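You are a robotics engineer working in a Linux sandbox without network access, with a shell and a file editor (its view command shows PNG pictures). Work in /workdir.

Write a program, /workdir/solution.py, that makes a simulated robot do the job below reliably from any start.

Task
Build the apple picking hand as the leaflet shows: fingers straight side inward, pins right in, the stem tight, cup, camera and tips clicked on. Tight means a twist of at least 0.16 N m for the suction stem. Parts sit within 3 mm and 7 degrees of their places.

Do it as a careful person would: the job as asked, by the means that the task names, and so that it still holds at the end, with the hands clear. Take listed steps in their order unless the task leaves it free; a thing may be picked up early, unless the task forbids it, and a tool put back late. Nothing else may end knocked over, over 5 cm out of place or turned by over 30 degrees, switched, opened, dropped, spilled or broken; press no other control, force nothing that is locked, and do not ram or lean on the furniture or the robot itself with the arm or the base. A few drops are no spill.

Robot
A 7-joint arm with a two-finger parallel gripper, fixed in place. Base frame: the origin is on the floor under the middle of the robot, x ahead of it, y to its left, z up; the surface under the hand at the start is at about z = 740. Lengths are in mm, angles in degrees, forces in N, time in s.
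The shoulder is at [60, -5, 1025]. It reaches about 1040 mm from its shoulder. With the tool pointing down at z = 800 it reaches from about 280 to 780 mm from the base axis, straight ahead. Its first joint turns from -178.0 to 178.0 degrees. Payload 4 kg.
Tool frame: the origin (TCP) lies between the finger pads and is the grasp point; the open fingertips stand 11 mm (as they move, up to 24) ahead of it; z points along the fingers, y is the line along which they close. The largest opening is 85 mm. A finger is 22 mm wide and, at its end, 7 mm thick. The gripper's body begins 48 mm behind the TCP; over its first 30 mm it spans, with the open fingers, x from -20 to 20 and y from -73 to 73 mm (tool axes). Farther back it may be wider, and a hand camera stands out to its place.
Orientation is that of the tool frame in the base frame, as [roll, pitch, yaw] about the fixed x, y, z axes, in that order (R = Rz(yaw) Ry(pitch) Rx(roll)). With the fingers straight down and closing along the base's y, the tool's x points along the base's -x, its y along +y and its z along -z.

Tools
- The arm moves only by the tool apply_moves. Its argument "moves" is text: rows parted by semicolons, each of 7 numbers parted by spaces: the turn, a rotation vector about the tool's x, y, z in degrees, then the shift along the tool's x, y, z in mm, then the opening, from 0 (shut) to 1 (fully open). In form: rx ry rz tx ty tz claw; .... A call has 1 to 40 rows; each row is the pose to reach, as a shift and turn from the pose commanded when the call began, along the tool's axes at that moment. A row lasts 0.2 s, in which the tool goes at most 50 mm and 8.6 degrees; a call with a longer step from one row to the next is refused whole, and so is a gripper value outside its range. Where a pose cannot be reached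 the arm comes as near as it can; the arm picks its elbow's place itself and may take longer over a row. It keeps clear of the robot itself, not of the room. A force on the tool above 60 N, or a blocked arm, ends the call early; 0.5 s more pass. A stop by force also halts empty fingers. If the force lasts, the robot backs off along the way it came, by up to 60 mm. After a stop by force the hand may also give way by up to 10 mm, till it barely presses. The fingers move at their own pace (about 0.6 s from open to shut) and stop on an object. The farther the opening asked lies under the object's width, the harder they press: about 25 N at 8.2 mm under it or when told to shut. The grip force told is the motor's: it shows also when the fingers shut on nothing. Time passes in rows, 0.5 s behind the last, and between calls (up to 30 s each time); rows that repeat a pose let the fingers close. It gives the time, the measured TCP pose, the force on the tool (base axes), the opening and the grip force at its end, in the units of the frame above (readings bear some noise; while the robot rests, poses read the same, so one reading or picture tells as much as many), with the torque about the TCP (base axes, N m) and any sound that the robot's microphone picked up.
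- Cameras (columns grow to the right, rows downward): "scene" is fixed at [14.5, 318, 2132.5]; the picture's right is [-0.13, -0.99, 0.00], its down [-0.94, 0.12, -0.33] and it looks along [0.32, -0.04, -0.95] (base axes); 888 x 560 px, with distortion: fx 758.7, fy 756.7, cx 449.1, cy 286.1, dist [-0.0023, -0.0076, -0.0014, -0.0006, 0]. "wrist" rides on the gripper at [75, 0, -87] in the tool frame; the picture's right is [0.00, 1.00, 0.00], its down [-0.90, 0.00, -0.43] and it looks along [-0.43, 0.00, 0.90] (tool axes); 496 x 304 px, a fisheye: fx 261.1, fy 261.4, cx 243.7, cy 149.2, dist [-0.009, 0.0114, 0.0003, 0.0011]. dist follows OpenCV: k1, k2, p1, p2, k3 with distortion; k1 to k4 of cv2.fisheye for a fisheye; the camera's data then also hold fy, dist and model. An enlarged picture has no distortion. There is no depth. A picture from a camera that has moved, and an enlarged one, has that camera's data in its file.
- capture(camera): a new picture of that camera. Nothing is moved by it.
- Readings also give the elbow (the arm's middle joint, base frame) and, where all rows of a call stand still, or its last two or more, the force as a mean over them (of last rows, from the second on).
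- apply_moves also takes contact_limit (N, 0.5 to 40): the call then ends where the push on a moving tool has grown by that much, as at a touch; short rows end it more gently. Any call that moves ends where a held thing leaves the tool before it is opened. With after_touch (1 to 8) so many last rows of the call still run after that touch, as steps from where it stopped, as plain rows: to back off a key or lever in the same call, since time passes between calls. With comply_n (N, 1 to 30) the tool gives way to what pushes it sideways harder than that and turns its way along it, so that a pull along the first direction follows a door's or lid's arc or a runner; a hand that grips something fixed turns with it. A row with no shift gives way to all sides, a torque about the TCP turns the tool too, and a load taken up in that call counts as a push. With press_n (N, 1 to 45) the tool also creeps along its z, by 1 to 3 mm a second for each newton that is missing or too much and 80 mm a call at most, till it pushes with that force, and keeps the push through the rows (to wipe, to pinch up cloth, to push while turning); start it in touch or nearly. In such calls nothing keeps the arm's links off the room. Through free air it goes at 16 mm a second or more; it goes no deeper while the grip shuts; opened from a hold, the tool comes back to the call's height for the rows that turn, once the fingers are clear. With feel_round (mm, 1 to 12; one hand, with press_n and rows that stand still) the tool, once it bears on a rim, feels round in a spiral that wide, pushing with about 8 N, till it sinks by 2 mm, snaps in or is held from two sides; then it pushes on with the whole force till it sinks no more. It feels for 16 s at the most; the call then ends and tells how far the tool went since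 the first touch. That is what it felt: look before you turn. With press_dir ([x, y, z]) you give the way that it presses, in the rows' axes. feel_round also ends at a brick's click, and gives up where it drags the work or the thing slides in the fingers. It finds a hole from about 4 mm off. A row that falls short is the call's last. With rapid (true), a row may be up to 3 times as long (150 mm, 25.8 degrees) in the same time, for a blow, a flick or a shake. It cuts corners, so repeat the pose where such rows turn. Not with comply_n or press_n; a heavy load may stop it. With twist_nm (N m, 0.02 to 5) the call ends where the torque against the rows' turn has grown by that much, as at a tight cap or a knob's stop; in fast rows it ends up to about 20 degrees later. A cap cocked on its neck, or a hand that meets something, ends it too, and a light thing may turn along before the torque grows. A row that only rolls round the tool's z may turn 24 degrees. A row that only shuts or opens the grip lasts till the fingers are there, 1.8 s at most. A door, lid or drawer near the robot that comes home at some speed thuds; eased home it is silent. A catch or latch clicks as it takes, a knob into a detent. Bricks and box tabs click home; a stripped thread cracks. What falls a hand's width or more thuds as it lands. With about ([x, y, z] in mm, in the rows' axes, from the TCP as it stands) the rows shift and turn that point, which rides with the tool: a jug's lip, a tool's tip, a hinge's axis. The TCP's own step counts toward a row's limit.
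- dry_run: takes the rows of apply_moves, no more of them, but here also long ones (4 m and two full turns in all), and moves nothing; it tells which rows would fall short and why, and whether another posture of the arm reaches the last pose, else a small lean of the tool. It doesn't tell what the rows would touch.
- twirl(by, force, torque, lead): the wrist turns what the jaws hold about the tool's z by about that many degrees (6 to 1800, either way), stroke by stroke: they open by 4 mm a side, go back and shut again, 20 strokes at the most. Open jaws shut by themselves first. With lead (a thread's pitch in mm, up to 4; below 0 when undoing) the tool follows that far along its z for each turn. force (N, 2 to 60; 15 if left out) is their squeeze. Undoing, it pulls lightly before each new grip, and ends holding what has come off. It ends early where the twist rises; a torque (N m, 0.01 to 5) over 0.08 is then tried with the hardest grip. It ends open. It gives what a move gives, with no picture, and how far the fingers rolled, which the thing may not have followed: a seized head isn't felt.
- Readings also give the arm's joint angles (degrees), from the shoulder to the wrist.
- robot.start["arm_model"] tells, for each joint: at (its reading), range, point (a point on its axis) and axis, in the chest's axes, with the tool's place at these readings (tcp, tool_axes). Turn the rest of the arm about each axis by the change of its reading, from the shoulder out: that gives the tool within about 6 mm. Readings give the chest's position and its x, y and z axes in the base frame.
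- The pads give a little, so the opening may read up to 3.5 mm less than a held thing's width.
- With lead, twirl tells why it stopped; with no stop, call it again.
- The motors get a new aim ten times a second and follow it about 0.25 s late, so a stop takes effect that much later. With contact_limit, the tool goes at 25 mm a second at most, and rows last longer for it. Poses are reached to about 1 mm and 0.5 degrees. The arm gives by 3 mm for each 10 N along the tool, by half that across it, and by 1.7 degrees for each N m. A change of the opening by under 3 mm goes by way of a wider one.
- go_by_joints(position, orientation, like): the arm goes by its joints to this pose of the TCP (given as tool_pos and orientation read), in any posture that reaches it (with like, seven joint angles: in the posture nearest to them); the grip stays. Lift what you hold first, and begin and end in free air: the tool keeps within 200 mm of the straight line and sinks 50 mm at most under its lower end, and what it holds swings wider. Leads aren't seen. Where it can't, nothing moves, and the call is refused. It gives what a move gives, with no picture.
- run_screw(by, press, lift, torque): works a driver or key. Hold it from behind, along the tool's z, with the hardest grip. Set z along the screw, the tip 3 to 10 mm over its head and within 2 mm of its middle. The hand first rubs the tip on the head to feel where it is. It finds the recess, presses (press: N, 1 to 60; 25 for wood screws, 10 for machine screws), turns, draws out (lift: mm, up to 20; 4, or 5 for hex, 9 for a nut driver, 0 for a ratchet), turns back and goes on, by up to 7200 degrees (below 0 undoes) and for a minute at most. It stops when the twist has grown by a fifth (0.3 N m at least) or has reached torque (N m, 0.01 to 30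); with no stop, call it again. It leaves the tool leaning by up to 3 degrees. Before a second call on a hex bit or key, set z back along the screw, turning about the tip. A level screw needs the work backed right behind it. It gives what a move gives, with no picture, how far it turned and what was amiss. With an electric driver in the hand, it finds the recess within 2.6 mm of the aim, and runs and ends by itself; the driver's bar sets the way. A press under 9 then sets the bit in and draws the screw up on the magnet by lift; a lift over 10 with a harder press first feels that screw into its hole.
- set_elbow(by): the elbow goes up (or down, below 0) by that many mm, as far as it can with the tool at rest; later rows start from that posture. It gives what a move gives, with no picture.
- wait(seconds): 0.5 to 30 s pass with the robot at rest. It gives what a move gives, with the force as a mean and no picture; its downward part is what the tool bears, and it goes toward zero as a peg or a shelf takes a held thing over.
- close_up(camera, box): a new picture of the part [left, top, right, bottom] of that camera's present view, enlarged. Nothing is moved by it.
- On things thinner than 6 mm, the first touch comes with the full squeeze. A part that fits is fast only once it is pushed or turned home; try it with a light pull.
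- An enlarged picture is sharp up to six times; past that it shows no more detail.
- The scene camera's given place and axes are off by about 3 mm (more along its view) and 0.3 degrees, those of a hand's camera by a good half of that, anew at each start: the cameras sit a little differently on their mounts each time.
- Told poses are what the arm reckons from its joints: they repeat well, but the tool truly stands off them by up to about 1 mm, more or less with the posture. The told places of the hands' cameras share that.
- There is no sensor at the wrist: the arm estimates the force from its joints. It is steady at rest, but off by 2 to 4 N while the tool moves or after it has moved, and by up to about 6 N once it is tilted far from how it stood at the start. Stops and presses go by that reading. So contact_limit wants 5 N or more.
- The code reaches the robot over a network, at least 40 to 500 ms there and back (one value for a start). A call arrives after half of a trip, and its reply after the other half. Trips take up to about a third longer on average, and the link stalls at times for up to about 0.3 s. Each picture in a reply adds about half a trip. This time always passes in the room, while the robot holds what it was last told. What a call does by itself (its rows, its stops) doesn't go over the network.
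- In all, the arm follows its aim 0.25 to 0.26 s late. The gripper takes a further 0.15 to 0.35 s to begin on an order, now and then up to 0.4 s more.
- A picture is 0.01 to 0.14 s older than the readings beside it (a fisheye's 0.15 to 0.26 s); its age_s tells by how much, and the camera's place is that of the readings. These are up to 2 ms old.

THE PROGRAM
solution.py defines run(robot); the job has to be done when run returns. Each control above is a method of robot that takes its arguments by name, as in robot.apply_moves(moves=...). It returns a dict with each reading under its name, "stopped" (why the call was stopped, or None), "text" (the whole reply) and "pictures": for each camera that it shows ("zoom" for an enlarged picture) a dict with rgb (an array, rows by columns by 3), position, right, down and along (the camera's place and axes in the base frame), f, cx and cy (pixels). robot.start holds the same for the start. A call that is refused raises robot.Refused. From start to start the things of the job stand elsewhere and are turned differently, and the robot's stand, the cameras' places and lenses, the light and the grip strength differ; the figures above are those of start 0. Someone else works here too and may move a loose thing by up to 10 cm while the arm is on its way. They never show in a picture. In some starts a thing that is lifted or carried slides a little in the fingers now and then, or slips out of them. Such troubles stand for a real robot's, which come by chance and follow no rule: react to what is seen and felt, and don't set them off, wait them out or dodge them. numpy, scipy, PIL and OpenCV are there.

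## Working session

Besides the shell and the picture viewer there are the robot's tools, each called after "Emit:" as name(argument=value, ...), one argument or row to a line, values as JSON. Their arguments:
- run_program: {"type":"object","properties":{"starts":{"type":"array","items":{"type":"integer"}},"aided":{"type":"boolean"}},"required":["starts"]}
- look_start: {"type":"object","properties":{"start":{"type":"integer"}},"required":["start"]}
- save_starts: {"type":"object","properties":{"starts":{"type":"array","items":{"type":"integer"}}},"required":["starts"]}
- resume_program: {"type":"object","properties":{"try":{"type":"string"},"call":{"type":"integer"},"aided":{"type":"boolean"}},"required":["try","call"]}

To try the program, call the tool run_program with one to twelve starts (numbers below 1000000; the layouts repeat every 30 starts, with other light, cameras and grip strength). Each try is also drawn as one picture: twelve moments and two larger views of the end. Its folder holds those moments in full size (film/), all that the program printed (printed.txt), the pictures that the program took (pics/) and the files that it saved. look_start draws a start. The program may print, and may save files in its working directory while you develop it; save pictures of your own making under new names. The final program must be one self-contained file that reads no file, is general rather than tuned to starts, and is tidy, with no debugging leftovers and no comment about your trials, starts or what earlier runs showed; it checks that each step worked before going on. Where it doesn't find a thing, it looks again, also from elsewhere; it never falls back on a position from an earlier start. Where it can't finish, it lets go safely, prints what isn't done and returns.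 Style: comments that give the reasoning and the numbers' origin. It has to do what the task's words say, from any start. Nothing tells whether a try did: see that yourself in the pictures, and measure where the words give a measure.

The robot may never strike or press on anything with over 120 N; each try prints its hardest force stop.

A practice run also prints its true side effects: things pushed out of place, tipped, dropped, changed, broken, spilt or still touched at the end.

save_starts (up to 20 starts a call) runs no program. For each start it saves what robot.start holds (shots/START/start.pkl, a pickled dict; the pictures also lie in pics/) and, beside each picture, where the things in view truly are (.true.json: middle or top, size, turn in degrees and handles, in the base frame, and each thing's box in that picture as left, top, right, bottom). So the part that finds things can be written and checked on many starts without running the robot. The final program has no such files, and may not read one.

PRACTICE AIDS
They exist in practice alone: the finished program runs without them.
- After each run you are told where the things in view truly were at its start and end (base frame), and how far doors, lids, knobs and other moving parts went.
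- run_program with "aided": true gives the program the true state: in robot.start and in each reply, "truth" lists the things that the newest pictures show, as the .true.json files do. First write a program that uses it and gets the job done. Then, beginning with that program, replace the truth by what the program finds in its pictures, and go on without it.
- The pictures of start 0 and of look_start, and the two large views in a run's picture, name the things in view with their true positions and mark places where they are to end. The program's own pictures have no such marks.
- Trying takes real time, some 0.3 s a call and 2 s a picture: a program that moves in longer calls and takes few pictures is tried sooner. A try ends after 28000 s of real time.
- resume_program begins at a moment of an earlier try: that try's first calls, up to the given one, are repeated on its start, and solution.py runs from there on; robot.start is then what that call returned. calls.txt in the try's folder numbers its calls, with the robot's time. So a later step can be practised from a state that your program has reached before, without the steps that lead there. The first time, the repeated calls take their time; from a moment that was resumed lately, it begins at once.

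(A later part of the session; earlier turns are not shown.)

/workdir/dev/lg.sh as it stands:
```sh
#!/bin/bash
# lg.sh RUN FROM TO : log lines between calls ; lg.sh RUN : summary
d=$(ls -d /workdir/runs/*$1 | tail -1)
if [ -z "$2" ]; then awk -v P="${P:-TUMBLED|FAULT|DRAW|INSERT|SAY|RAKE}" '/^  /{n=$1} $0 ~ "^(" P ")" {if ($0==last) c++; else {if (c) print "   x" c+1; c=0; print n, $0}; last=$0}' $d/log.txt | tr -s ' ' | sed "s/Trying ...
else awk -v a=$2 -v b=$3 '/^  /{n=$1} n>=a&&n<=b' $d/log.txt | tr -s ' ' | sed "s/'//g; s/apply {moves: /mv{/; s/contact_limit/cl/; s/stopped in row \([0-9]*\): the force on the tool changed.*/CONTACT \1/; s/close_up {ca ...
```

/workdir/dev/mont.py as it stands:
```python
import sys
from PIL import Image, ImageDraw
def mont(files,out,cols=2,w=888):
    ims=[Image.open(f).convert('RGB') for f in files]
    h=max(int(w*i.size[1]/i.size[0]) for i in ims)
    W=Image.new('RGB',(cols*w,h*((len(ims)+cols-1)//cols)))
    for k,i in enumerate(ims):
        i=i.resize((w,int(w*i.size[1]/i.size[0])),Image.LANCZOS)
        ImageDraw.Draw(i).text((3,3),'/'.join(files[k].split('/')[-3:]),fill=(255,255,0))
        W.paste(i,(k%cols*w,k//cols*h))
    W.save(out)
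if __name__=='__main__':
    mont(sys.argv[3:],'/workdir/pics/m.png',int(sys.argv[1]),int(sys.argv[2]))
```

```bash
cd /workdir/runs; for d in 014* 015* 016*; do awk -v d=$d '/^PLAN/{k=$2" "$3} /^  /{n=$1; p=$0; sub(/.* t [0-9.]* /,"",p); sub(/ F .*/,"",p)} /^SAY.*slipped/{print d, n, k, p}' $d/log.txt; done | cut -c1-100; cd ../dev; cat src/20_models.py
```

```text
014_start1 293 pin [532.7 [711.3, 102.1, 823.8]
014_start4 315 pin [483.31 [707.2, 97.8, 821.4]
014_start7 279 pin [579.26 [711.4, -47.1, 823.6]
014_start9 281 pin [515.39 [713.4, 101.6, 826.1]
015_start10 134 finger [703.33 [673.5, 49.5, 993.8]
015_start10 193 finger [ [570.8, -240.5, 956.4]
015_start10 207 finger [ [618.5, -277.8, 797.2]


# --------------------------------------------------------------------------------------
# The kit and the hand. Sizes were measured in enlarged pictures taken from several sides.
# A part's own frame has its origin at the end that goes in first and z pointing back out.
# --------------------------------------------------------------------------------------
TABLE_Z = 740.0                         # as told; the palm's measured height then corrects it
DISC_HEIGHT = 52.0                      # the palm's disc top, its origin, over the table
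FINGER_BEARINGS = (60, 180, 300)        # of the finger sockets, counted from the camera's socket
SLOT_OFFSETS = (-50, 0, 50)             # of the three slots along either rack
ROUND = range(0, 360, 15)               # turns about z that leave a round part the same
LINK = 57.15                            # the gripper's finger link, on whose arc the pads move


class Kind:
    """What is known of a sort of thing.

    downs: the directions, in its own frame, that can point at the table; the handiest first.
    twins: turns about its z that leave it the same.
    grips: (turn of the grip's frame, width between the pads, lowest z for the pads); the pads
        close along that frame's y. Under that z they would foul the seat.
    hauls: more such grips, which only serve to fetch it out from where it has fallen.
    seats: its places in the palm's frame. depth: how far it goes in or on from the first touch.
    slots: for a rack, the poses of the parts that it holds, which are of the kind content.
    """

    def __init__(self, name, colour, shape, downs=(-Z,), twins=(0,), grips=(), hauls=(), seats=(),
                 depth=0.0, content=None, slots=()):
        self.name, self.colour, self.shape, self.grips, self.hauls = name, colour, shape, grips, hauls
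        self.seats, self.depth, self.content, self.slots = seats, depth, content, slots
        self.round = twins is ROUND
        self.hue = 'cream' if colour == 'pale' else colour      # what sets it off from the palm
        self.twins = np.array([turn(Z * angle) for angle in twins])
        tilts = [turn(turn_onto(np.array(down, float), -Z)) for down in downs]
        self.rests = [shift(-Z * place(tilt, shape.corners)[:, 2].min()) @ tilt for tilt in tilts]


@functools.lru_cache(maxsize=None)
def stocked(rack, numbers):
    """The shape of a rack with parts in the slots of these numbers, and those parts' coloured corners."""
    slots, part = [rack.slots[number] for number in numbers], rack.content.shape
    return (Shape(rack.shape.solids + [place(slot, solid) for slot in slots for solid in part.solids], spacing=2),
            np.vstack([place(slot, part.painted_corners) for slot in slots]))


def bevelled_box(x, y, low, high, bevel):
    inner = (low + bevel, high - bevel)
    return np.vstack([box(x, y - bevel, inner), box(x - bevel, y, inner),
                      box(x - bevel, y - bevel, (low, high))])


def hole(centre, normal, radius):
    return place(shift(centre) @ turn(turn_onto(Z, normal)), ring(radius, 0, 24)), normal


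def end_to_end(length, angles=(0,)):
    """Grips with a pad on either end of a part, reaching 4 mm past its axis."""
    return [(shift(Z * length / 2) @ turn(Z * angle) @ turn(X * side), length, -4) for angle in angles for side in (90, -90)]


def palm_shape():
    sockets = [turn(Z * bearing) for bearing in FINGER_BEARINGS]
    disc, neck = lathe((60, -10), (60, 0), sides=72), lathe((10.5, 0), (10.5, 33))
    pin_holes = [hole(place(socket, (radius, 0, 10)), side * socket[:3, 0], 3)
                 for socket in sockets for radius, side in ((34.6, -1), (57.4, 1))]
    return Shape([disc, neck] + [place(socket, box((34.6, 57.4), 13.4, (0, 25))) for socket in sockets],
                 trim=[box((36.6, 53.4), 10.4, (0, 12)), box(54.5, 54.5, (-DISC_HEIGHT, -45))],
                 plain=[lathe((22, -45), (22, -10), sides=12)],
                 marks=[hole(33 * Z, Z, 7.6)] + pin_holes, spacing=2)


def leaflet_shape():
    """A board 420 mm wide that leans back on a prop; the origin is under its lower edge."""
    board = [(152 * t + depth, side, 264 * t + 1)
             for t in np.linspace(0, 1, 9) for side in (-210, -70, 70, 210) for depth in (0, 3)]
    prop = [(x, side, z) for x, z in ((10, 0), (192, 0), (156, 255)) for side in (-200, 200)]
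    return Shape([board], plain=[prop], spacing=5)


FILTER = Kind('air filter', 'pale', Shape([lathe((5, 0), (6, 1), (6, 25), (5, 26))]),
              downs=(-Z, X), twins=ROUND, grips=[(np.eye(4), 12, 17)], hauls=end_to_end(26),
              seats=[shift(19 * Z)], depth=14)
STEM = Kind('suction stem', 'green',
            Shape([lathe((16, 0), (16, 19.5), (13.9, 24.4)), lathe((4.45, 24.4), (4.45, 35), (3.5, 36))]),
            downs=(-Z, X), twins=ROUND, grips=[(np.eye(4), 31, 5), (shift(20 * Z) @ turn(180 * Y), 31, 3)],
            hauls=end_to_end(36), seats=[shift(25 * Z)], depth=20)
CUP = Kind('suction cup', 'orange',
           Shape([lathe((12, 0), (12, 11)), lathe((12, 11), (17, 17), (13, 21)),
                  lathe((13, 21), (17, 25), (13, 29)), lathe((13, 29), (20, 38))]),
           downs=(-Z, (1, 0, -0.14), Z), twins=ROUND,
           grips=[(np.eye(4), 39, 24), (shift(38 * Z) @ turn(180 * Y), 35, 8)],
           hauls=end_to_end(38), seats=[shift(50 * Z)], depth=11)
CAMERA = Kind('camera', 'dark',
              Shape([bevelled_box(13.7, 8, 10, 30, 1.6)], trim=[lathe((6, 30), (6, 35)), box(6, 4, (0, 10))]),
              downs=(-Z, Y, X, Z), twins=(0, 180),
              grips=[(turn(90 * Z), 28, 15), (np.eye(4), 16, 15), (shift(35 * Z) @ turn(180 * Y), 16, 10)],
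              hauls=end_to_end(35, (0, 90)), seats=[shift((45, 0, 2)) @ turn(90 * Z)], depth=10)
# A finger's straight side faces its -x, so these seats have it inward. Its second grip is across
# the straight and the sloped side, which meet at 10.7 degrees.
FINGER = Kind('finger', 'blue',
              Shape([np.vstack([box((-7, 20), 11, (26, 26)), box(7, 8, (95, 95))]), box(7, 9, (0, 26)),
                     lathe((4.5, 95), (4.5, 104.5), (3, 106))]),
              downs=(-X, (1, 0, 0.19), (0, 1, 0.043), (0, -1, 0.043)),
              grips=[(turn(angle * Z), 18.4, 68) for angle in (0, 180)]
              + [(shift(8.9 * X) @ turn(-5.35 * Y) @ turn(angle * Z), 19, 68) for angle in (90, 270)],
              hauls=[(shift(26 * Z) @ turn(180 * Y) @ turn(angle * Z), 14 if angle % 180 else 18, 3)
                     for angle in (0, 90, 180, 270)],
              seats=[turn(Z * bearing) @ shift(46 * X) for bearing in FINGER_BEARINGS], depth=25)
PIN = Kind('pin', 'red',
           Shape([lathe((6.5, 26), (6.5, 41), (5.1, 43))], trim=[lathe((0.7, 0), (2.5, 3), (2.5, 26))]),
           downs=(X, Z), twins=ROUND, grips=[(np.eye(4), 13, 30), (shift(43 * Z) @ turn(180 * Y), 13, 5)],
           hauls=end_to_end(43),
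           seats=[turn(Z * bearing) @ shift((31.4, 0, 10)) @ turn(90 * Y) for bearing in FINGER_BEARINGS],
           depth=26)
TIP = Kind('finger tip', 'yellow', Shape([lathe((9.5, 0), (9.5, 13.5), (8.95, 17.9), (6.5, 21.8), (3, 23.4))]),
           downs=(-Z, X), twins=ROUND, grips=[(np.eye(4), 19, 3), (shift(18 * Z) @ turn(180 * Y), 19, 3)],
           hauls=end_to_end(23.4),
           seats=[seat @ shift(95 * Z) for seat in FINGER.seats], depth=11)
PARTS = (FILTER, STEM, CUP, CAMERA, FINGER, PIN, TIP)       # in the leaflet's order

PALM = Kind('palm', 'pale', palm_shape())
LEAFLET = Kind('leaflet', 'pale', leaflet_shape())
HOLDER = Kind('camera holder', None, Shape([box(25, 25, (0, 12)), box(10.4, 8.4, (12, 24))], spacing=2))
FINGER_RACK = Kind('finger rack', None,
                   Shape([box(80, 30, (0, 12))] + [box(10.8, 12.8, (12, 28)) + X * x for x in SLOT_OFFSETS],
                         spacing=2),
                   content=FINGER, depth=16,
                   slots=[shift((x, 0, 12)) @ turn(Z * angle) for angle in (0, 180) for x in SLOT_OFFSETS])
# The pins' heads hang down by 3 degrees in the play of their holes.
PIN_RACK = Kind('pin rack', None,
                Shape([box(30, 75, (0, 12))] + [box((1, 23), 12, (12, 44.2)) + Y * y for y in SLOT_OFFSETS],
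                      spacing=2),
                content=PIN, depth=26, slots=[shift((25, y, 35)) @ turn(-93 * Y) for y in SLOT_OFFSETS])


def fingertip(opening):
    """How far the fingertips stand ahead of the TCP."""
    return np.sqrt(LINK ** 2 - (opening / 2 - 5.5) ** 2) - 31.3


def link(a, b, radius, half_width):
    """A bar of the gripper between two joints, given by their (y, z) in the tool frame."""
    return np.array([(x, y + dy, z + dz) for y, z in (a, b) for dy, dz, _ in ring(radius, 0, 8)
                     for x in (-half_width, half_width)])


@functools.lru_cache(maxsize=200)
def jaws_shape(opening):
    inner, tip = opening / 2, fingertip(opening)
    corner = [(6 + 5 * np.cos(a), tip - 5 + 5 * np.sin(a)) for a in np.radians([0, 30, 60, 90])]
    pad = np.array([(side * x, y, z) for x, z in corner + [(11, tip - 37.5)]
                    for side in (-1, 1) for y in (inner, inner + 6.65)])
    knuckle, outer_joint = (inner + 7.5, tip - 46), (inner + 25.5, tip - 52)
    bones = [box(7.5, (inner + 6.5, inner + 13.5), (tip - 45, tip - 6)), link(knuckle, (13, -79), 7, 20),
             link(knuckle, outer_joint, 7, 14), link(outer_joint, (58, -66 - opening / 4), 8, 14)]
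    body = np.vstack([box(17, 20, (-50, -50)), box(20, 42, (-85, -85))])
    mirror = np.array([1, -1, 1])
    return Shape([pad, pad * mirror], plain=bones + [bone * mirror for bone in bones] + [body], spacing=1.5)


# What rides behind the jaws, drawn 4 mm too large: the wrist, its fittings and the camera.
WRIST = Shape([lathe((42, -85), (42, -140), sides=16), lathe((52, -140), (52, -365), sides=16),
               box((-58, -27), 20, (-127, -82)), box((60, 102), 16, (-123, -81)),
               box((30, 90), 16, (-142, -110)), box((28, 81), 49, (-172, -138))], spacing=6)
```

```bash
cd /workdir/dev; cat src/30_vision.py; cat replay.py
```

```text
# --------------------------------------------------------------------------------------
# Seeing. Colour tells where to look for a thing; its pose comes from laying its shape's
# edges on the picture's edges, since the cameras give no depth.
# --------------------------------------------------------------------------------------
EDGE_FLOOR = 3.5        # grey levels per pixel: a weaker edge is lost in the pictures' grain
LIKELY = 0.35           # a match this good is kept clear of and worth a closer look
SURE = 0.6              # a match this good is the thing


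def colour_masks(rgb):
    """Where each of the kit's colours shows. The brown table is the yardstick for light and cast."""
    smooth = cv2.GaussianBlur(rgb, (0, 0), 0.8).astype(np.float32) / 255
    hue, sat, val = cv2.split(cv2.cvtColor(smooth, cv2.COLOR_RGB2HSV))
    brown = (hue > 5) & (hue < 40) & (sat > 0.2) & (sat < 0.55) & (val > 0.15)
    table_sat, table_val = (np.median(c[brown] if brown.any() else c) for c in (sat, val))
    colourless = ((hue > 170) & (hue < 330)) | (sat < 0.2) | (val < 0.3 * table_val)
    pale = (sat < 0.22) & (val > 0.75 * table_val)
    # Beside the palm, which then makes up most of what is pale, the filter is about 8 % warmer.
    warmth = (smooth[..., 0] + 0.02) / (smooth[..., 2] + 0.02)
    return {'yellow': (hue > 40) & (hue < 68) & (sat > 0.55) & (val > 0.1),
            'green': (hue > 118) & (hue < 175) & (sat > 0.4) & (val > 0.05),
            'blue': (hue > 200) & (hue < 240) & (sat > 0.5) & (val > 0.12),
            'red': ((hue > 335) | (hue < 6)) & (sat > 0.52) & (val > 0.12),
            'orange': (hue > 8) & (hue < 32) & (sat > table_sat + 0.17) & (val > 0.2),
            'brown': ((hue < 50) | (hue > 330)) & (sat > 0.1),
            'grey': sat < 0.22,
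            'pale': pale,
            'cream': (sat < 0.25) & (val > 0.4 * table_val) & (warmth > 1.045 * np.median(np.append(warmth[pale], 1))),
            'dark': (val < 0.75 * table_val) & colourless & (sat < 0.55)}


def blobs(mask, bridge=5):
    """The patches of a mask as convex polygons, the largest first; gaps under bridge pixels don't part them."""
    mask = cv2.morphologyEx(mask.astype(np.uint8), cv2.MORPH_OPEN, np.ones((3, 3), np.uint8))
    _, labels = cv2.connectedComponents(cv2.dilate(mask, np.ones((bridge, bridge), np.uint8)))
    groups = collections.defaultdict(list)
    for contour in cv2.findContours(mask, cv2.RETR_EXTERNAL, cv2.CHAIN_APPROX_SIMPLE)[0]:
        groups[labels[contour[0, 0, 1], contour[0, 0, 0]]].append(contour)
    hulls = [cv2.convexHull(np.vstack(group))[:, 0].astype(np.float32) for group in groups.values()]
    return sorted((hull for hull in hulls if cv2.contourArea(hull) > 8), key=cv2.contourArea, reverse=True)


def centroid(polygon):
    moments = cv2.moments(polygon)
    return np.float32([moments['m10'], moments['m01']]) / np.float32(moments['m00'] + 1e-9)


class View:
    """An enlarged picture, which has no distortion, and the pose of its camera."""

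    def __init__(self, picture, pose, screens):
        self.rgb, self.pose = np.asarray(picture['rgb'], np.uint8), pose
        self.screens = screens          # the robot's own bodies, which hide things
        self.focal, self.centre = picture['f'], np.array([picture['cx'], picture['cy']])
        self.size = np.array(self.rgb.shape[1::-1])
        self.smooth = cv2.GaussianBlur(self.rgb.astype(np.float32), (0, 0), 0.9)
        self.masks = colour_masks(self.rgb)
        # The edges' directions as doubled angles, so that light-to-dark and dark-to-light agree,
        # while grain averages out to nothing. Strong edges count no more than plain ones.
        gx, gy = (cv2.Sobel(self.smooth, -1, *order, scale=0.125) for order in ((1, 0), (0, 1)))
        doubled = np.dstack([(gx * gx - gy * gy).sum(axis=2), 2 * (gx * gy).sum(axis=2)])
        strength = (gx * gx + gy * gy).sum(axis=2, keepdims=True) + (1.5 * EDGE_FLOOR) ** 2
        self.grain = cv2.GaussianBlur(doubled / strength, (0, 0), 1.2)

    @property
    def eye(self):
        return self.pose[:3, 3]

    def project(self, points):
        local = (points - self.eye) @ self.pose[:3, :3]
        return self.centre + self.focal * local[..., :2] / np.maximum(local[..., 2:], 1.0)

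    def cast(self, pixel, height):
        """The point at that height which shows at this pixel."""
        ray = self.pose[:3, :3] @ np.append((pixel - self.centre) / self.focal, 1)
        return self.eye + ray * (height - self.eye[2]) / min(ray[2], -0.05)

    def scale(self, point):
        """Pixels per mm at this point."""
        return self.focal / np.linalg.norm(point - self.eye)

    def frames(self, pixels):
        return ((pixels > 3) & (pixels < self.size - 4)).all(axis=-1)

    def read(self, image, pixels):
        column, row = np.moveaxis(np.clip(pixels + 0.5, 0, self.size - 1).astype(int), -1, 0)
        return image[row, column]

    def hull(self, points):
        """The convex polygon of pixels that these points span, or None if they are behind the camera."""
        points = points[(points - self.eye) @ self.pose[:3, 2] > 15]
        return cv2.convexHull(self.project(points).astype(np.float32))[:, 0] if len(points) else None

    def cover(self, bodies, grow=3):
        """The pixels that these bodies take up when grown by so many mm."""
        canvas = np.zeros(self.rgb.shape[:2], np.uint8)
        for points in (place(body.pose, solid) for body in bodies for solid in body.shape.solids):
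            hull = self.hull(points)
            if hull is not None:
                hull = np.round(hull).astype(np.int32)
                cv2.fillConvexPoly(canvas, hull, 1)
                cv2.polylines(canvas, [hull], True, 1, 1 + int(2 * grow * self.scale(points.mean(axis=0))))
        return canvas > 0

    def lay_on(self, blob, corners, pose):
        """Shift a pose over the table till these corners of it show centred on the blob.

        Gives the share by which the two then overlap, and the new pose.
        """
        centre = place(pose, corners).mean(axis=0)
        target = self.cast(centroid(blob), centre[2])
        pose = shift(target - centre) @ pose
        hull = self.hull(place(pose, corners))
        if hull is not None:
            pose = shift(target - self.cast(centroid(hull), centre[2])) @ pose
        return self.overlap(blob, place(pose, corners)), pose

    def overlap(self, blob, points):
        hull = self.hull(points)
        if hull is None or len(hull) < 3:
            return 0.0
        shared = cv2.intersectConvexConvex(hull, blob)[0]
        return shared / (cv2.contourArea(blob) + cv2.contourArea(hull) - shared)

    def edges(self, body, others, most=900):
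        return Edges(self, body, others, most)

    def sweep(self, shape, poses, offsets, others, colour=None):
        """Of all these poses with all these offsets, the one whose edges the picture shows best."""
        best, best_score = poses[0], -np.inf
        for pose in poses:
            edges = self.edges(Body(shape, pose), others, most=200)
            pixels = self.project(edges.points + offsets[:, None])
            nx, ny = edges.normals.T
            doubled = np.c_[nx * nx - ny * ny, 2 * nx * ny]
            votes = (self.read(self.grain, pixels) * doubled).sum(axis=2)
            if colour:
                votes += 0.5 * edges.bounds(self.masks[colour], pixels)
            scores = (votes * self.frames(pixels)).sum(axis=1) / (len(edges.points) + 10)
            if scores.max() > best_score:
                best, best_score = shift(offsets[scores.argmax()]) @ pose, scores.max()
        return best

    def fit(self, body, others, play, axes=None, start=None, swell=0.01, also=()):
        """The pose that lays the body's edges on the picture's.

        play is how far it may be from its present pose: three shifts and three turns in the
        frame axes (if left out, the base's axes through its middle). The search begins at start.
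        swell is by how many pixels blur may grow or shrink the outline, which in a small thing
        would else pass for a change of distance. also are more views that it has to agree with.
        """
        axes = shift(body.middle) if axes is None else axes
        pose = body.pose if start is None else start
        # Neighbouring edge points err alike, so the play is made to weigh as much as four.
        stiffness = 4 / np.square([*play, swell])
        for reach in (max(5, round(1.6 * self.scale(body.middle))), 4, 3, 2, 2):
            seen = [view.edges(Body(body.shape, pose), others) for view in (self, *also)]
            rows = [(*edges.gaps(reach), edges.slopes(axes), edges.painted) for edges in seen if len(edges.points) >= 12]
            if not rows:
                break
            gaps, found, slopes, painted = map(np.concatenate, zip(*rows))
            moved = inverse(axes) @ pose @ inverse(body.pose) @ axes
            so_far, step = np.r_[moved[:3, 3], turn_of(moved), 0], np.zeros(7)
            for _ in range(10):
                misses = (gaps - slopes @ step) / max(reach / 4, 0.5)
                weighted = slopes.T * found * np.where(painted, 1, 0.3) / (1 + misses ** 2)
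                step = np.linalg.solve(weighted @ slopes + np.diag(stiffness),
                                       weighted @ gaps - stiffness * so_far)
            pose = axes @ shift(step[:3]) @ turn(step[3:6]) @ inverse(axes) @ pose
        return pose

    def match(self, body, others, colour=None, way=None):
        """From 0 to 1, how well the picture bears the body out: by its edges and its colour.

        With way, a direction, just those parts of its outline count that tell where along it it is.
        """
        edges = self.edges(body, others)
        if len(edges.points) < 12:
            return 0.0
        gaps, found = edges.gaps(3)
        weights = np.ones(len(gaps))
        if way is not None:
            weights = edges.border * dot(edges.normals, unit(self.project(edges.points + way) - edges.pixels)) ** 2 + 1e-3
        support = np.average(found & (np.abs(gaps) < max(1.2, 0.4 * self.scale(body.middle))), weights=weights)
        if colour is None or edges.border.sum() < 8:
            return support
        return np.sqrt(support * np.average(edges.bounds(self.masks[colour], edges.pixels), weights=weights * edges.border))


class Edges:
    """The points on a body's edges that a view should show, past the robot and the other bodies."""

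    def __init__(self, view, body, others, most):
        shape, self.view, self.body = body.shape, view, body
        pick, outward = shape.outline(place(inverse(body.pose), view.eye), most)
        points = place(body.pose, shape.points[pick])
        seen = view.frames(view.project(points))
        for other in (*view.screens, *others):
            if seen.any():
                seen[seen] = ~other.hides(points[seen], view.eye, grow=-0.3)
        self.share_seen = (seen & shape.painted[pick]).sum() / max(shape.painted[pick].sum(), 1)
        pick, self.points = pick[seen], points[seen]
        self.outward, self.painted = outward[seen] @ body.pose[:3, :3].T, shape.painted[pick]
        self.pixels = view.project(self.points)
        ahead = view.project(place(body.pose, shape.points[pick] + 0.1 * shape.tangents[pick]))
        self.along = unit(ahead - self.pixels)
        self.normals = self.along[:, ::-1] * (1, -1)

    def step_out(self):
        """A step that gets clear of an edge's blur, and of the shading at a round rim."""
        return self.outward * max(2.5 / self.view.scale(self.body.middle), 1.5)

    def border(self):
        """Which points lie on the border of the body's coloured patch."""
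        outside = ~self.body.hides(self.beyond(self.points + self.step_out), self.view.eye, grow=0)
        return self.painted & self.outward.any(axis=1) & outside

    def beyond(self, points):
        return points + unit(points - self.view.eye) * 2 * self.body.shape.radius

    def bounds(self, mask, pixels):
        """Whether each border point, if it showed at pixels, has the mask inside it and not outside."""
        step = self.view.project(self.points + self.step_out) - self.pixels
        return self.border & self.view.read(mask, pixels - step) & ~self.view.read(mask, pixels + step)

    def slopes(self, axes):
        """How many pixels each point goes along its normal as the body shifts, turns about axes or swells."""
        arms = self.points - axes[:3, 3]
        motions = [*axes[:3, :3].T, *(np.radians(np.cross(axis, arms)) for axis in axes[:3, :3].T),
                   self.outward / self.view.scale(self.body.middle)]
        return np.stack([dot(self.view.project(self.points + 0.01 * motion) - self.pixels, self.normals) / 0.01
                         for motion in motions], axis=1)

    def gaps(self, reach):
        """How many pixels along its normal each point is from an edge, and whether there is one."""
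        ticks = np.arange(-reach - 1, reach + 1.01, 0.5)
        line = self.pixels[:, None] + ticks[:, None] * self.normals[:, None]
        profile = sum(cv2.remap(self.view.smooth, (line + aside * self.along[:, None]).astype(np.float32),
                                None, cv2.INTER_CUBIC, borderMode=cv2.BORDER_REPLICATE)
                      for aside in (-1.5, 0, 1.5)) / 3
        slope = np.linalg.norm(profile[:, 2:] - profile[:, :-2], axis=2)
        before, here, after, ticks = slope[:, :-2], slope[:, 1:-1], slope[:, 2:], ticks[2:-2]
        peaks = (here > before) & (here >= after) & (here > EDGE_FLOOR)
        merit = peaks * np.minimum(here, 25) * np.exp(-0.5 * (ticks / reach) ** 2)
        at = np.arange(len(merit)), merit.argmax(axis=1)
        bend = np.minimum(before[at] - 2 * here[at] + after[at], -1e-3)
        return ticks[at[1]] + np.clip(0.25 * (before[at] - after[at]) / bend, -0.5, 0.5), peaks[at]


def triangulate(patches, heights):
    """Points where the sight lines through blobs meet, the surest first, each with its (view, blob) pairs.

    patches gives the blobs of each view; heights are those at which a thing can be.
    """
    meetings = []
    for first, seed in ((view, blob) for view in patches for blob in patches[view]):
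        points = np.array([first.cast(centroid(seed), height) for height in heights])
        misses = {view: np.linalg.norm(view.project(points)[:, None] - [centroid(blob) for blob in found], axis=2)
                  / view.scale(points[0]) for view, found in patches.items() if found}
        # A half-hidden finger's blob is 25 mm off its middle; anything farther is another thing.
        total = sum(np.minimum(miss.min(axis=1), 25) for miss in misses.values())
        at = total.argmin()
        pairs = [(view, patches[view][miss[at].argmin()]) for view, miss in misses.items() if miss[at].min() < 25]
        if len(pairs) > 1 and all(np.linalg.norm(points[at] - point) > 8 for _, point, _ in meetings):
            meetings.append((total[at], points[at], pairs))
    return [meeting[1:] for meeting in sorted(meetings, key=lambda meeting: meeting[0])]


def poses_by_outline(corners, point, pairs):
    """Poses near point, turned any way at all, in which these corners cover the blobs of several views best."""
    centre = corners.mean(axis=0)

    def overlap(pose):
        return sum(view.overlap(blob, place(pose, corners)) for view, blob in pairs)

    def climb(pose):
        for size in (4, 2, 1, 0.5):
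            steps = [shift(centre) @ step @ shift(-centre) for axis in (X, Y, Z, -X, -Y, -Z)
                     for step in (shift(size * axis), turn(3 * size * axis))]
            for _ in range(4):
                pose = max([pose] + [pose @ step for step in steps], key=overlap)
        return pose

    # 1200 turns come within 20 degrees of any other.
    poses = [shift(point) @ turn(rotvec) @ shift(-centre)
             for rotvec in Rotation.random(1200, random_state=0).as_rotvec(degrees=True)]
    return [climb(pose) for pose in sorted(poses, key=overlap)[:-90:-3]]
"""python3 replay.py RUN [N]: replays a recorded try offline up to call N, in /tmp/rp"""
import sys,os,pickle,glob,numpy as np
from PIL import Image
class End(BaseException): pass
class Replay:
    replay=True
    class Refused(Exception): pass
    def __init__(s,run,upto=10**9):
        s.d=sorted(glob.glob('/workdir/runs/*'+run))[-1]
        s.recs=[]; f=open(s.d+'/rec.pkl','rb')
        while True:
            try: s.recs.append(pickle.load(f))
            except Exception: break
        s.zoom=dict(zip([i for i,r in enumerate(s.recs) if r[0]=='close_up'],sorted(glob.glob(s.d+'/pics/*_zoom.png'))))
        s.i=0; s.upto=upto; s.start=s.get(0)
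    def get(s,i):
        r=s.recs[i][2]
        if isinstance(r,str): raise s.Refused(r)
        for c,p in r['pictures'].items():
            f=s.zoom[i] if c=='zoom' else s.d+'/pics/%03d_%s.png'%(i,c)
            if os.path.exists(f): p['rgb']=np.array(Image.open(f).convert('RGB'))
        return r
    def __getattr__(s,name):
        def call(**k):
            s.i+=1
            if s.i>s.upto or s.i>=len(s.recs): raise End('end %d'%s.i)
            if s.recs[s.i][0]!=name: raise End('diverged at %d: %s vs recorded %s'%(s.i,name,s.recs[s.i][0]))
            return s.get(s.i)
        return call
def play(run,upto=10**9,src='/workdir/solution.py',hook=None):
    os.system('rm -rf /tmp/rp; mkdir /tmp/rp'); os.chdir('/tmp/rp')
    g={}; exec(compile(open(src).read(),src,'exec'),g); r=Replay(run,upto)
    if hook: hook(g)
    try: g['run'](r)
    except End as e: print(e)
    return g,g['_B'][0],r
def load(src='/workdir/solution.py'):
    os.system('rm -rf /tmp/rp; mkdir /tmp/rp'); os.chdir('/tmp/rp')
    g={}; exec(compile(open(src).read(),src,'exec'),g); return g
def at(g,r,i):
    """builder restored to just before picture i (r: Replay); its next close_up gives that picture"""
    rec=g['_Rec'](r); b=g['Builder'](rec); g['_restore'](b,r.recs[i][3]); r.i=rec.n=i-1; return b
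if __name__=='__main__': play(sys.argv[1],*map(int,sys.argv[2:3]))
```

```bash
cd /workdir/dev; grep -c "took its rack" ../runs/01[56]*/log.txt | grep -v ":0"; W=150 ./lg.sh 017_start63 1056 1066; echo; W=150 ./lg.sh 017_start65 1051 1060
```

```text
 1056 pic wrist 104
UPDATE rack:0.80 pin:0.68 lder:0.65 | n 16
PLAN pin [623.38 18.47 774.17 5.05 -88.28 5.36] tilt 18 roll 5 cost 0.0 0.6 open 29 hold [ 39.19 0. 32.4 -0. -110. -0. ] to palm
 1057 mv{2} t 3082.8 [583.3 14.2 839.8] F [2.3 1.4 -0.8] w 29.6/0 
 1058 mv{4} t 3084.4 [560.3 11.4 840.0] F [2.6 1.9 -0.3] w 29.6/0 
 1059 pic wrist 104
UPDATE rack:0.89 pin:0.89 pin:0.80 pin:0.86 lder:0.69 | n 16
PLAN pin [621.66 18.69 774.09 4.94 -88.24 5.27] tilt 18 roll 5 cost 0.0 0.4 open 29 hold [ 39.19 0. 32.4 -0. -110. -0. ] to palm
 1060 mv{2} t 3086.7 [559.3 12.1 839.8] F [2.6 1.0 -0.2] w 29.6/0 
 1061 mv{11 cl: 9.0} t 3089.6 [574.2 13.3 792.5] F [1.2 2.3 0.9] w 29.6/0 
 1062 mv{2} t 3091.3 [574.3 13.2 792.4] F [2.2 2.0 0.8] w 12.8/3 
 1063 mv{16} t 3095.3 [534.4 7.1 791.5] F [4.6 0.4 3.0] w 13.2/4 
 1064 pic wrist 104
DRAW [-33.92 0.35 -5.58] 0.83
 1065 mv{9} t 3099.6 [573.8 12.1 791.4] F [1.3 -0.1 4.1] w 12.8/4 
 1066 mv{2} t 3100.9 [573.6 12.2 790.9] F [2.1 1.1 2.1] w 28.8/0 

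 1051 mv{15} t 2660.2 [583.6 -88.8 845.4] F [0.3 2.0 0.4] w 29.6/0 
 1052 pic wrist 104
UPDATE rack:0.87 pin:0.67 pin:0.69 tip:0.98 | n 19
PLAN pin [639.43 -63.45 773.94 18.56 -82.74 21.17] tilt 14 roll 34 cost 1.0 0.3 open 29 hold [ 42.01 0. 33.43 -0. -110. -0. ] to palm
 1053 mv{2} t 2662.3 [584.4 -89.9 844.4] F [0.6 1.3 0.5] w 29.6/0 
 1054 mv{11 cl: 9.0} t 2665.2 [595.4 -84.3 795.8] F [0.9 1.4 1.0] w 29.6/0 
 1055 mv{2} t 2666.6 [595.4 -84.4 796.0] F [1.2 0.9 0.6] w 12.0/2 
 1056 mv{2} t 2667.8 [595.4 -84.4 795.9] F [1.3 1.5 0.9] w 12.0/2 
 1057 mv{16} t 2671.6 [557.5 -100.1 794.0] F [2.1 2.1 4.9] w 12.5/4 
 1058 pic wrist 104
DRAW [-37.52 0.27 -0.98] 0.80
 1059 mv{9} t 2676.3 [591.6 -85.2 792.2] F [-2.6 0.1 6.8] w 12.8/5 
 1060 mv{2} t 2678.2 [591.7 -85.1 791.9] F [-0.2 0.5 -0.6] w 29.1/0 
```

```bash
cd /workdir/dev; W=170 ./lg.sh 017_start61 243 300 | grep -v "mv{\|pic " | head -40; ls ../runs/017_start61 | grep "^v2[4-9]" | tr '\n' ' '
```

```text
INSERT finger 0.17 []
PALM True [649.72 210.12 790.58 -0. 0. 0.01] seen 0.16 match 0.85
INSPECT finger [-0.19 0.23] match 0.90
UPDATE rack:0.98 nger:0.99 | n 18
PLAN finger [ 748.33 482.1 750.58 0.04 0.03 -119.84] tilt 31 roll 25 cost 0.0 1.9 open 34.4 hold [-36.86 0. 84.02 0. 149. 0. ] to palm
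UPDATE rack:0.88 nger:0.92 lter:0.54L | n 19
PLAN finger [ 748.23 483.21 750.54 0.2 0.3 -120.4 ] tilt 31 roll 24 cost 0.0 1.4 open 34.4 hold [-36.86 0. 84.02 0. 149. 0. ] to palm
PUT finger tilt 30 roll -21 at [592.05 210.11 881. ] open 34.4 palm
FAULT finger [614. 236. 992.]
SAY Trying again since the finger slipped out of the fingers.
UPDATE pin:0.91 tip:0.97 tip:1.00 | n 18
UPDATE pin:0.92 tip:0.92 tip:1.00 | n 18
UPDATE rack:0.78 tip:0.92 tip:0.96 | n 18
UPDATE pin:0.89 tip:0.94 | n 18
TUMBLED finger [626. 251. 759.] None
UPDATE rack:0.87 rack:0.85 pin:0.89 pin:0.80 pin:0.84 tip:0.99 tip:0.94 tip:1.00 lder:0.63 | n 17
UPDATE pin:0.90 tip:0.86 | n 17
UPDATE pin:0.91 tip:0.62 | n 17
UPDATE rack:0.64 tip:0.94 tip:0.95 nger:0.60L | n 18
TUMBLED finger [648. 233. 759.] None
UPDATE rack:0.88 rack:0.85 pin:0.91 pin:0.80 pin:0.84 tip:1.00 tip:0.95 tip:1.00 lder:0.63 | n 17
UPDATE rack:0.69 pin:0.99 tip:0.99 tip:0.97 nger:0.63L | n 18
UPDATE rack:0.85 pin:0.84 pin:0.94 | n 16
UPDATE pin:0.95 tip:0.90 | n 17
TUMBLED finger [650. 210. 781.] None
UPDATE rack:0.70 | n 17
UPDATE rack:0.95 | n 17
UPDATE rack:0.83 | n 17
TUMBLED finger [722. 438. 753.] None
v246_insp.jpg v249_look.jpg v253_look.jpg v264_look.jpg v266_look.jpg v268_look.jpg v272_look.jpg v272_tum0.jpg v272_tum1.jpg v272_tum2.jpg v274_look.jpg v276_look.jpg v279_look.jpg v282_look.jpg v282_tum0.jpg v282_tum1.jpg v282_tum2.jpg v284_look.jpg v286_look.jpg v289_look.jpg v292_look.jpg v292_tum0.jpg v292_tum1.jpg v292_tum2.jpg v294_look.jpg v297_look.jpg 
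```

```bash
cd /workdir/dev; R=../runs/017_start61; python3 mont.py 2 750 $R/v274_look.jpg $R/v286_look.jpg
```

```text
(no output)
```

View /workdir/pics/m.png

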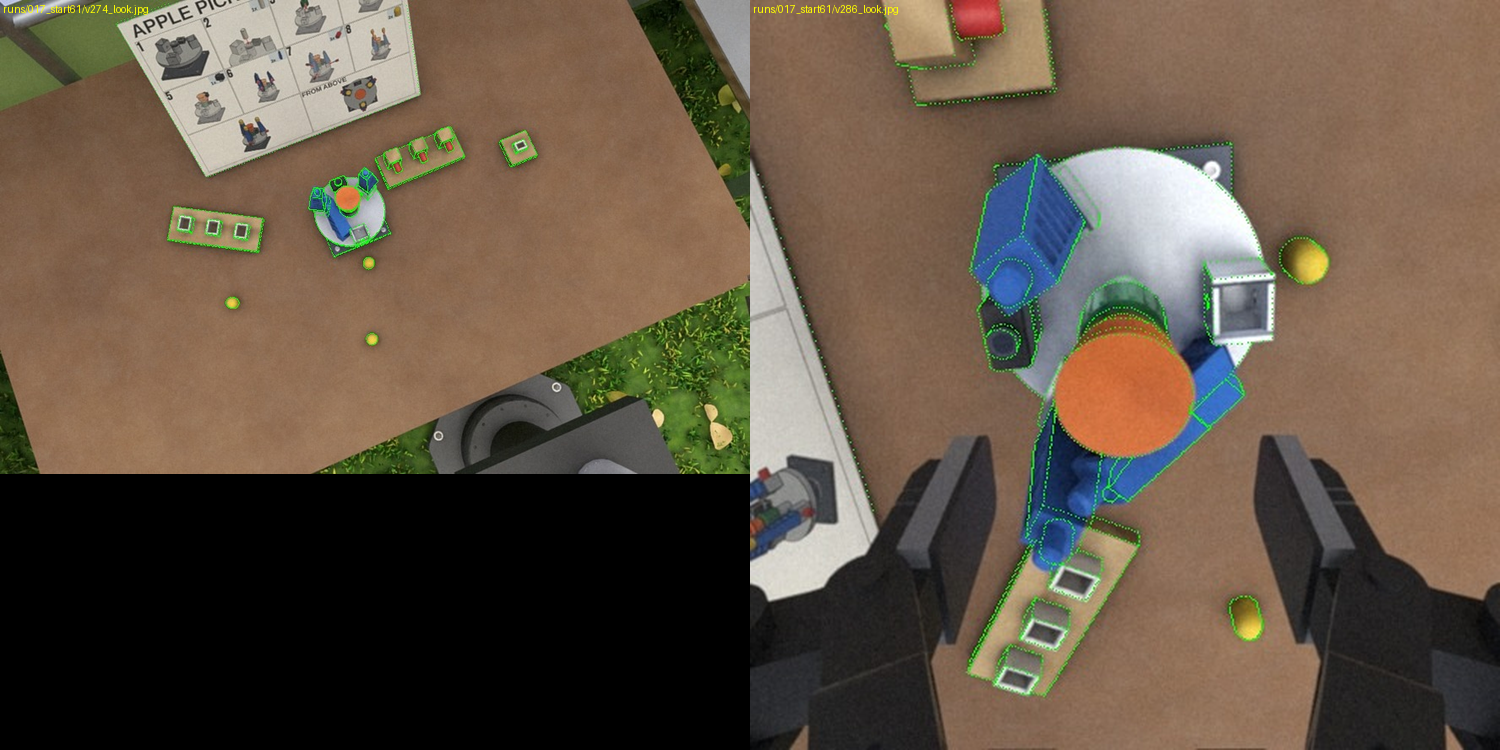

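```bash
cd /workdir/dev; f(){ ls ../runs/017_start$1/v*_tum$3.jpg | awk -v n=$2 '{x=$0; sub(/.*\/v/,"",x); if (x+0>=n) print x+0, $0}' | sort -n | head -1 | cut -d' ' -f2; }; python3 mont.py 4 480 $(f 60 327 0) $(f 62 272 0) $(f 62 439 0) $(f 63 842 0) $(f 65 730 0) $(f 67 701 0) $(f 64 111 0) $(f 62 614 0)
```

```text
(no output)
```

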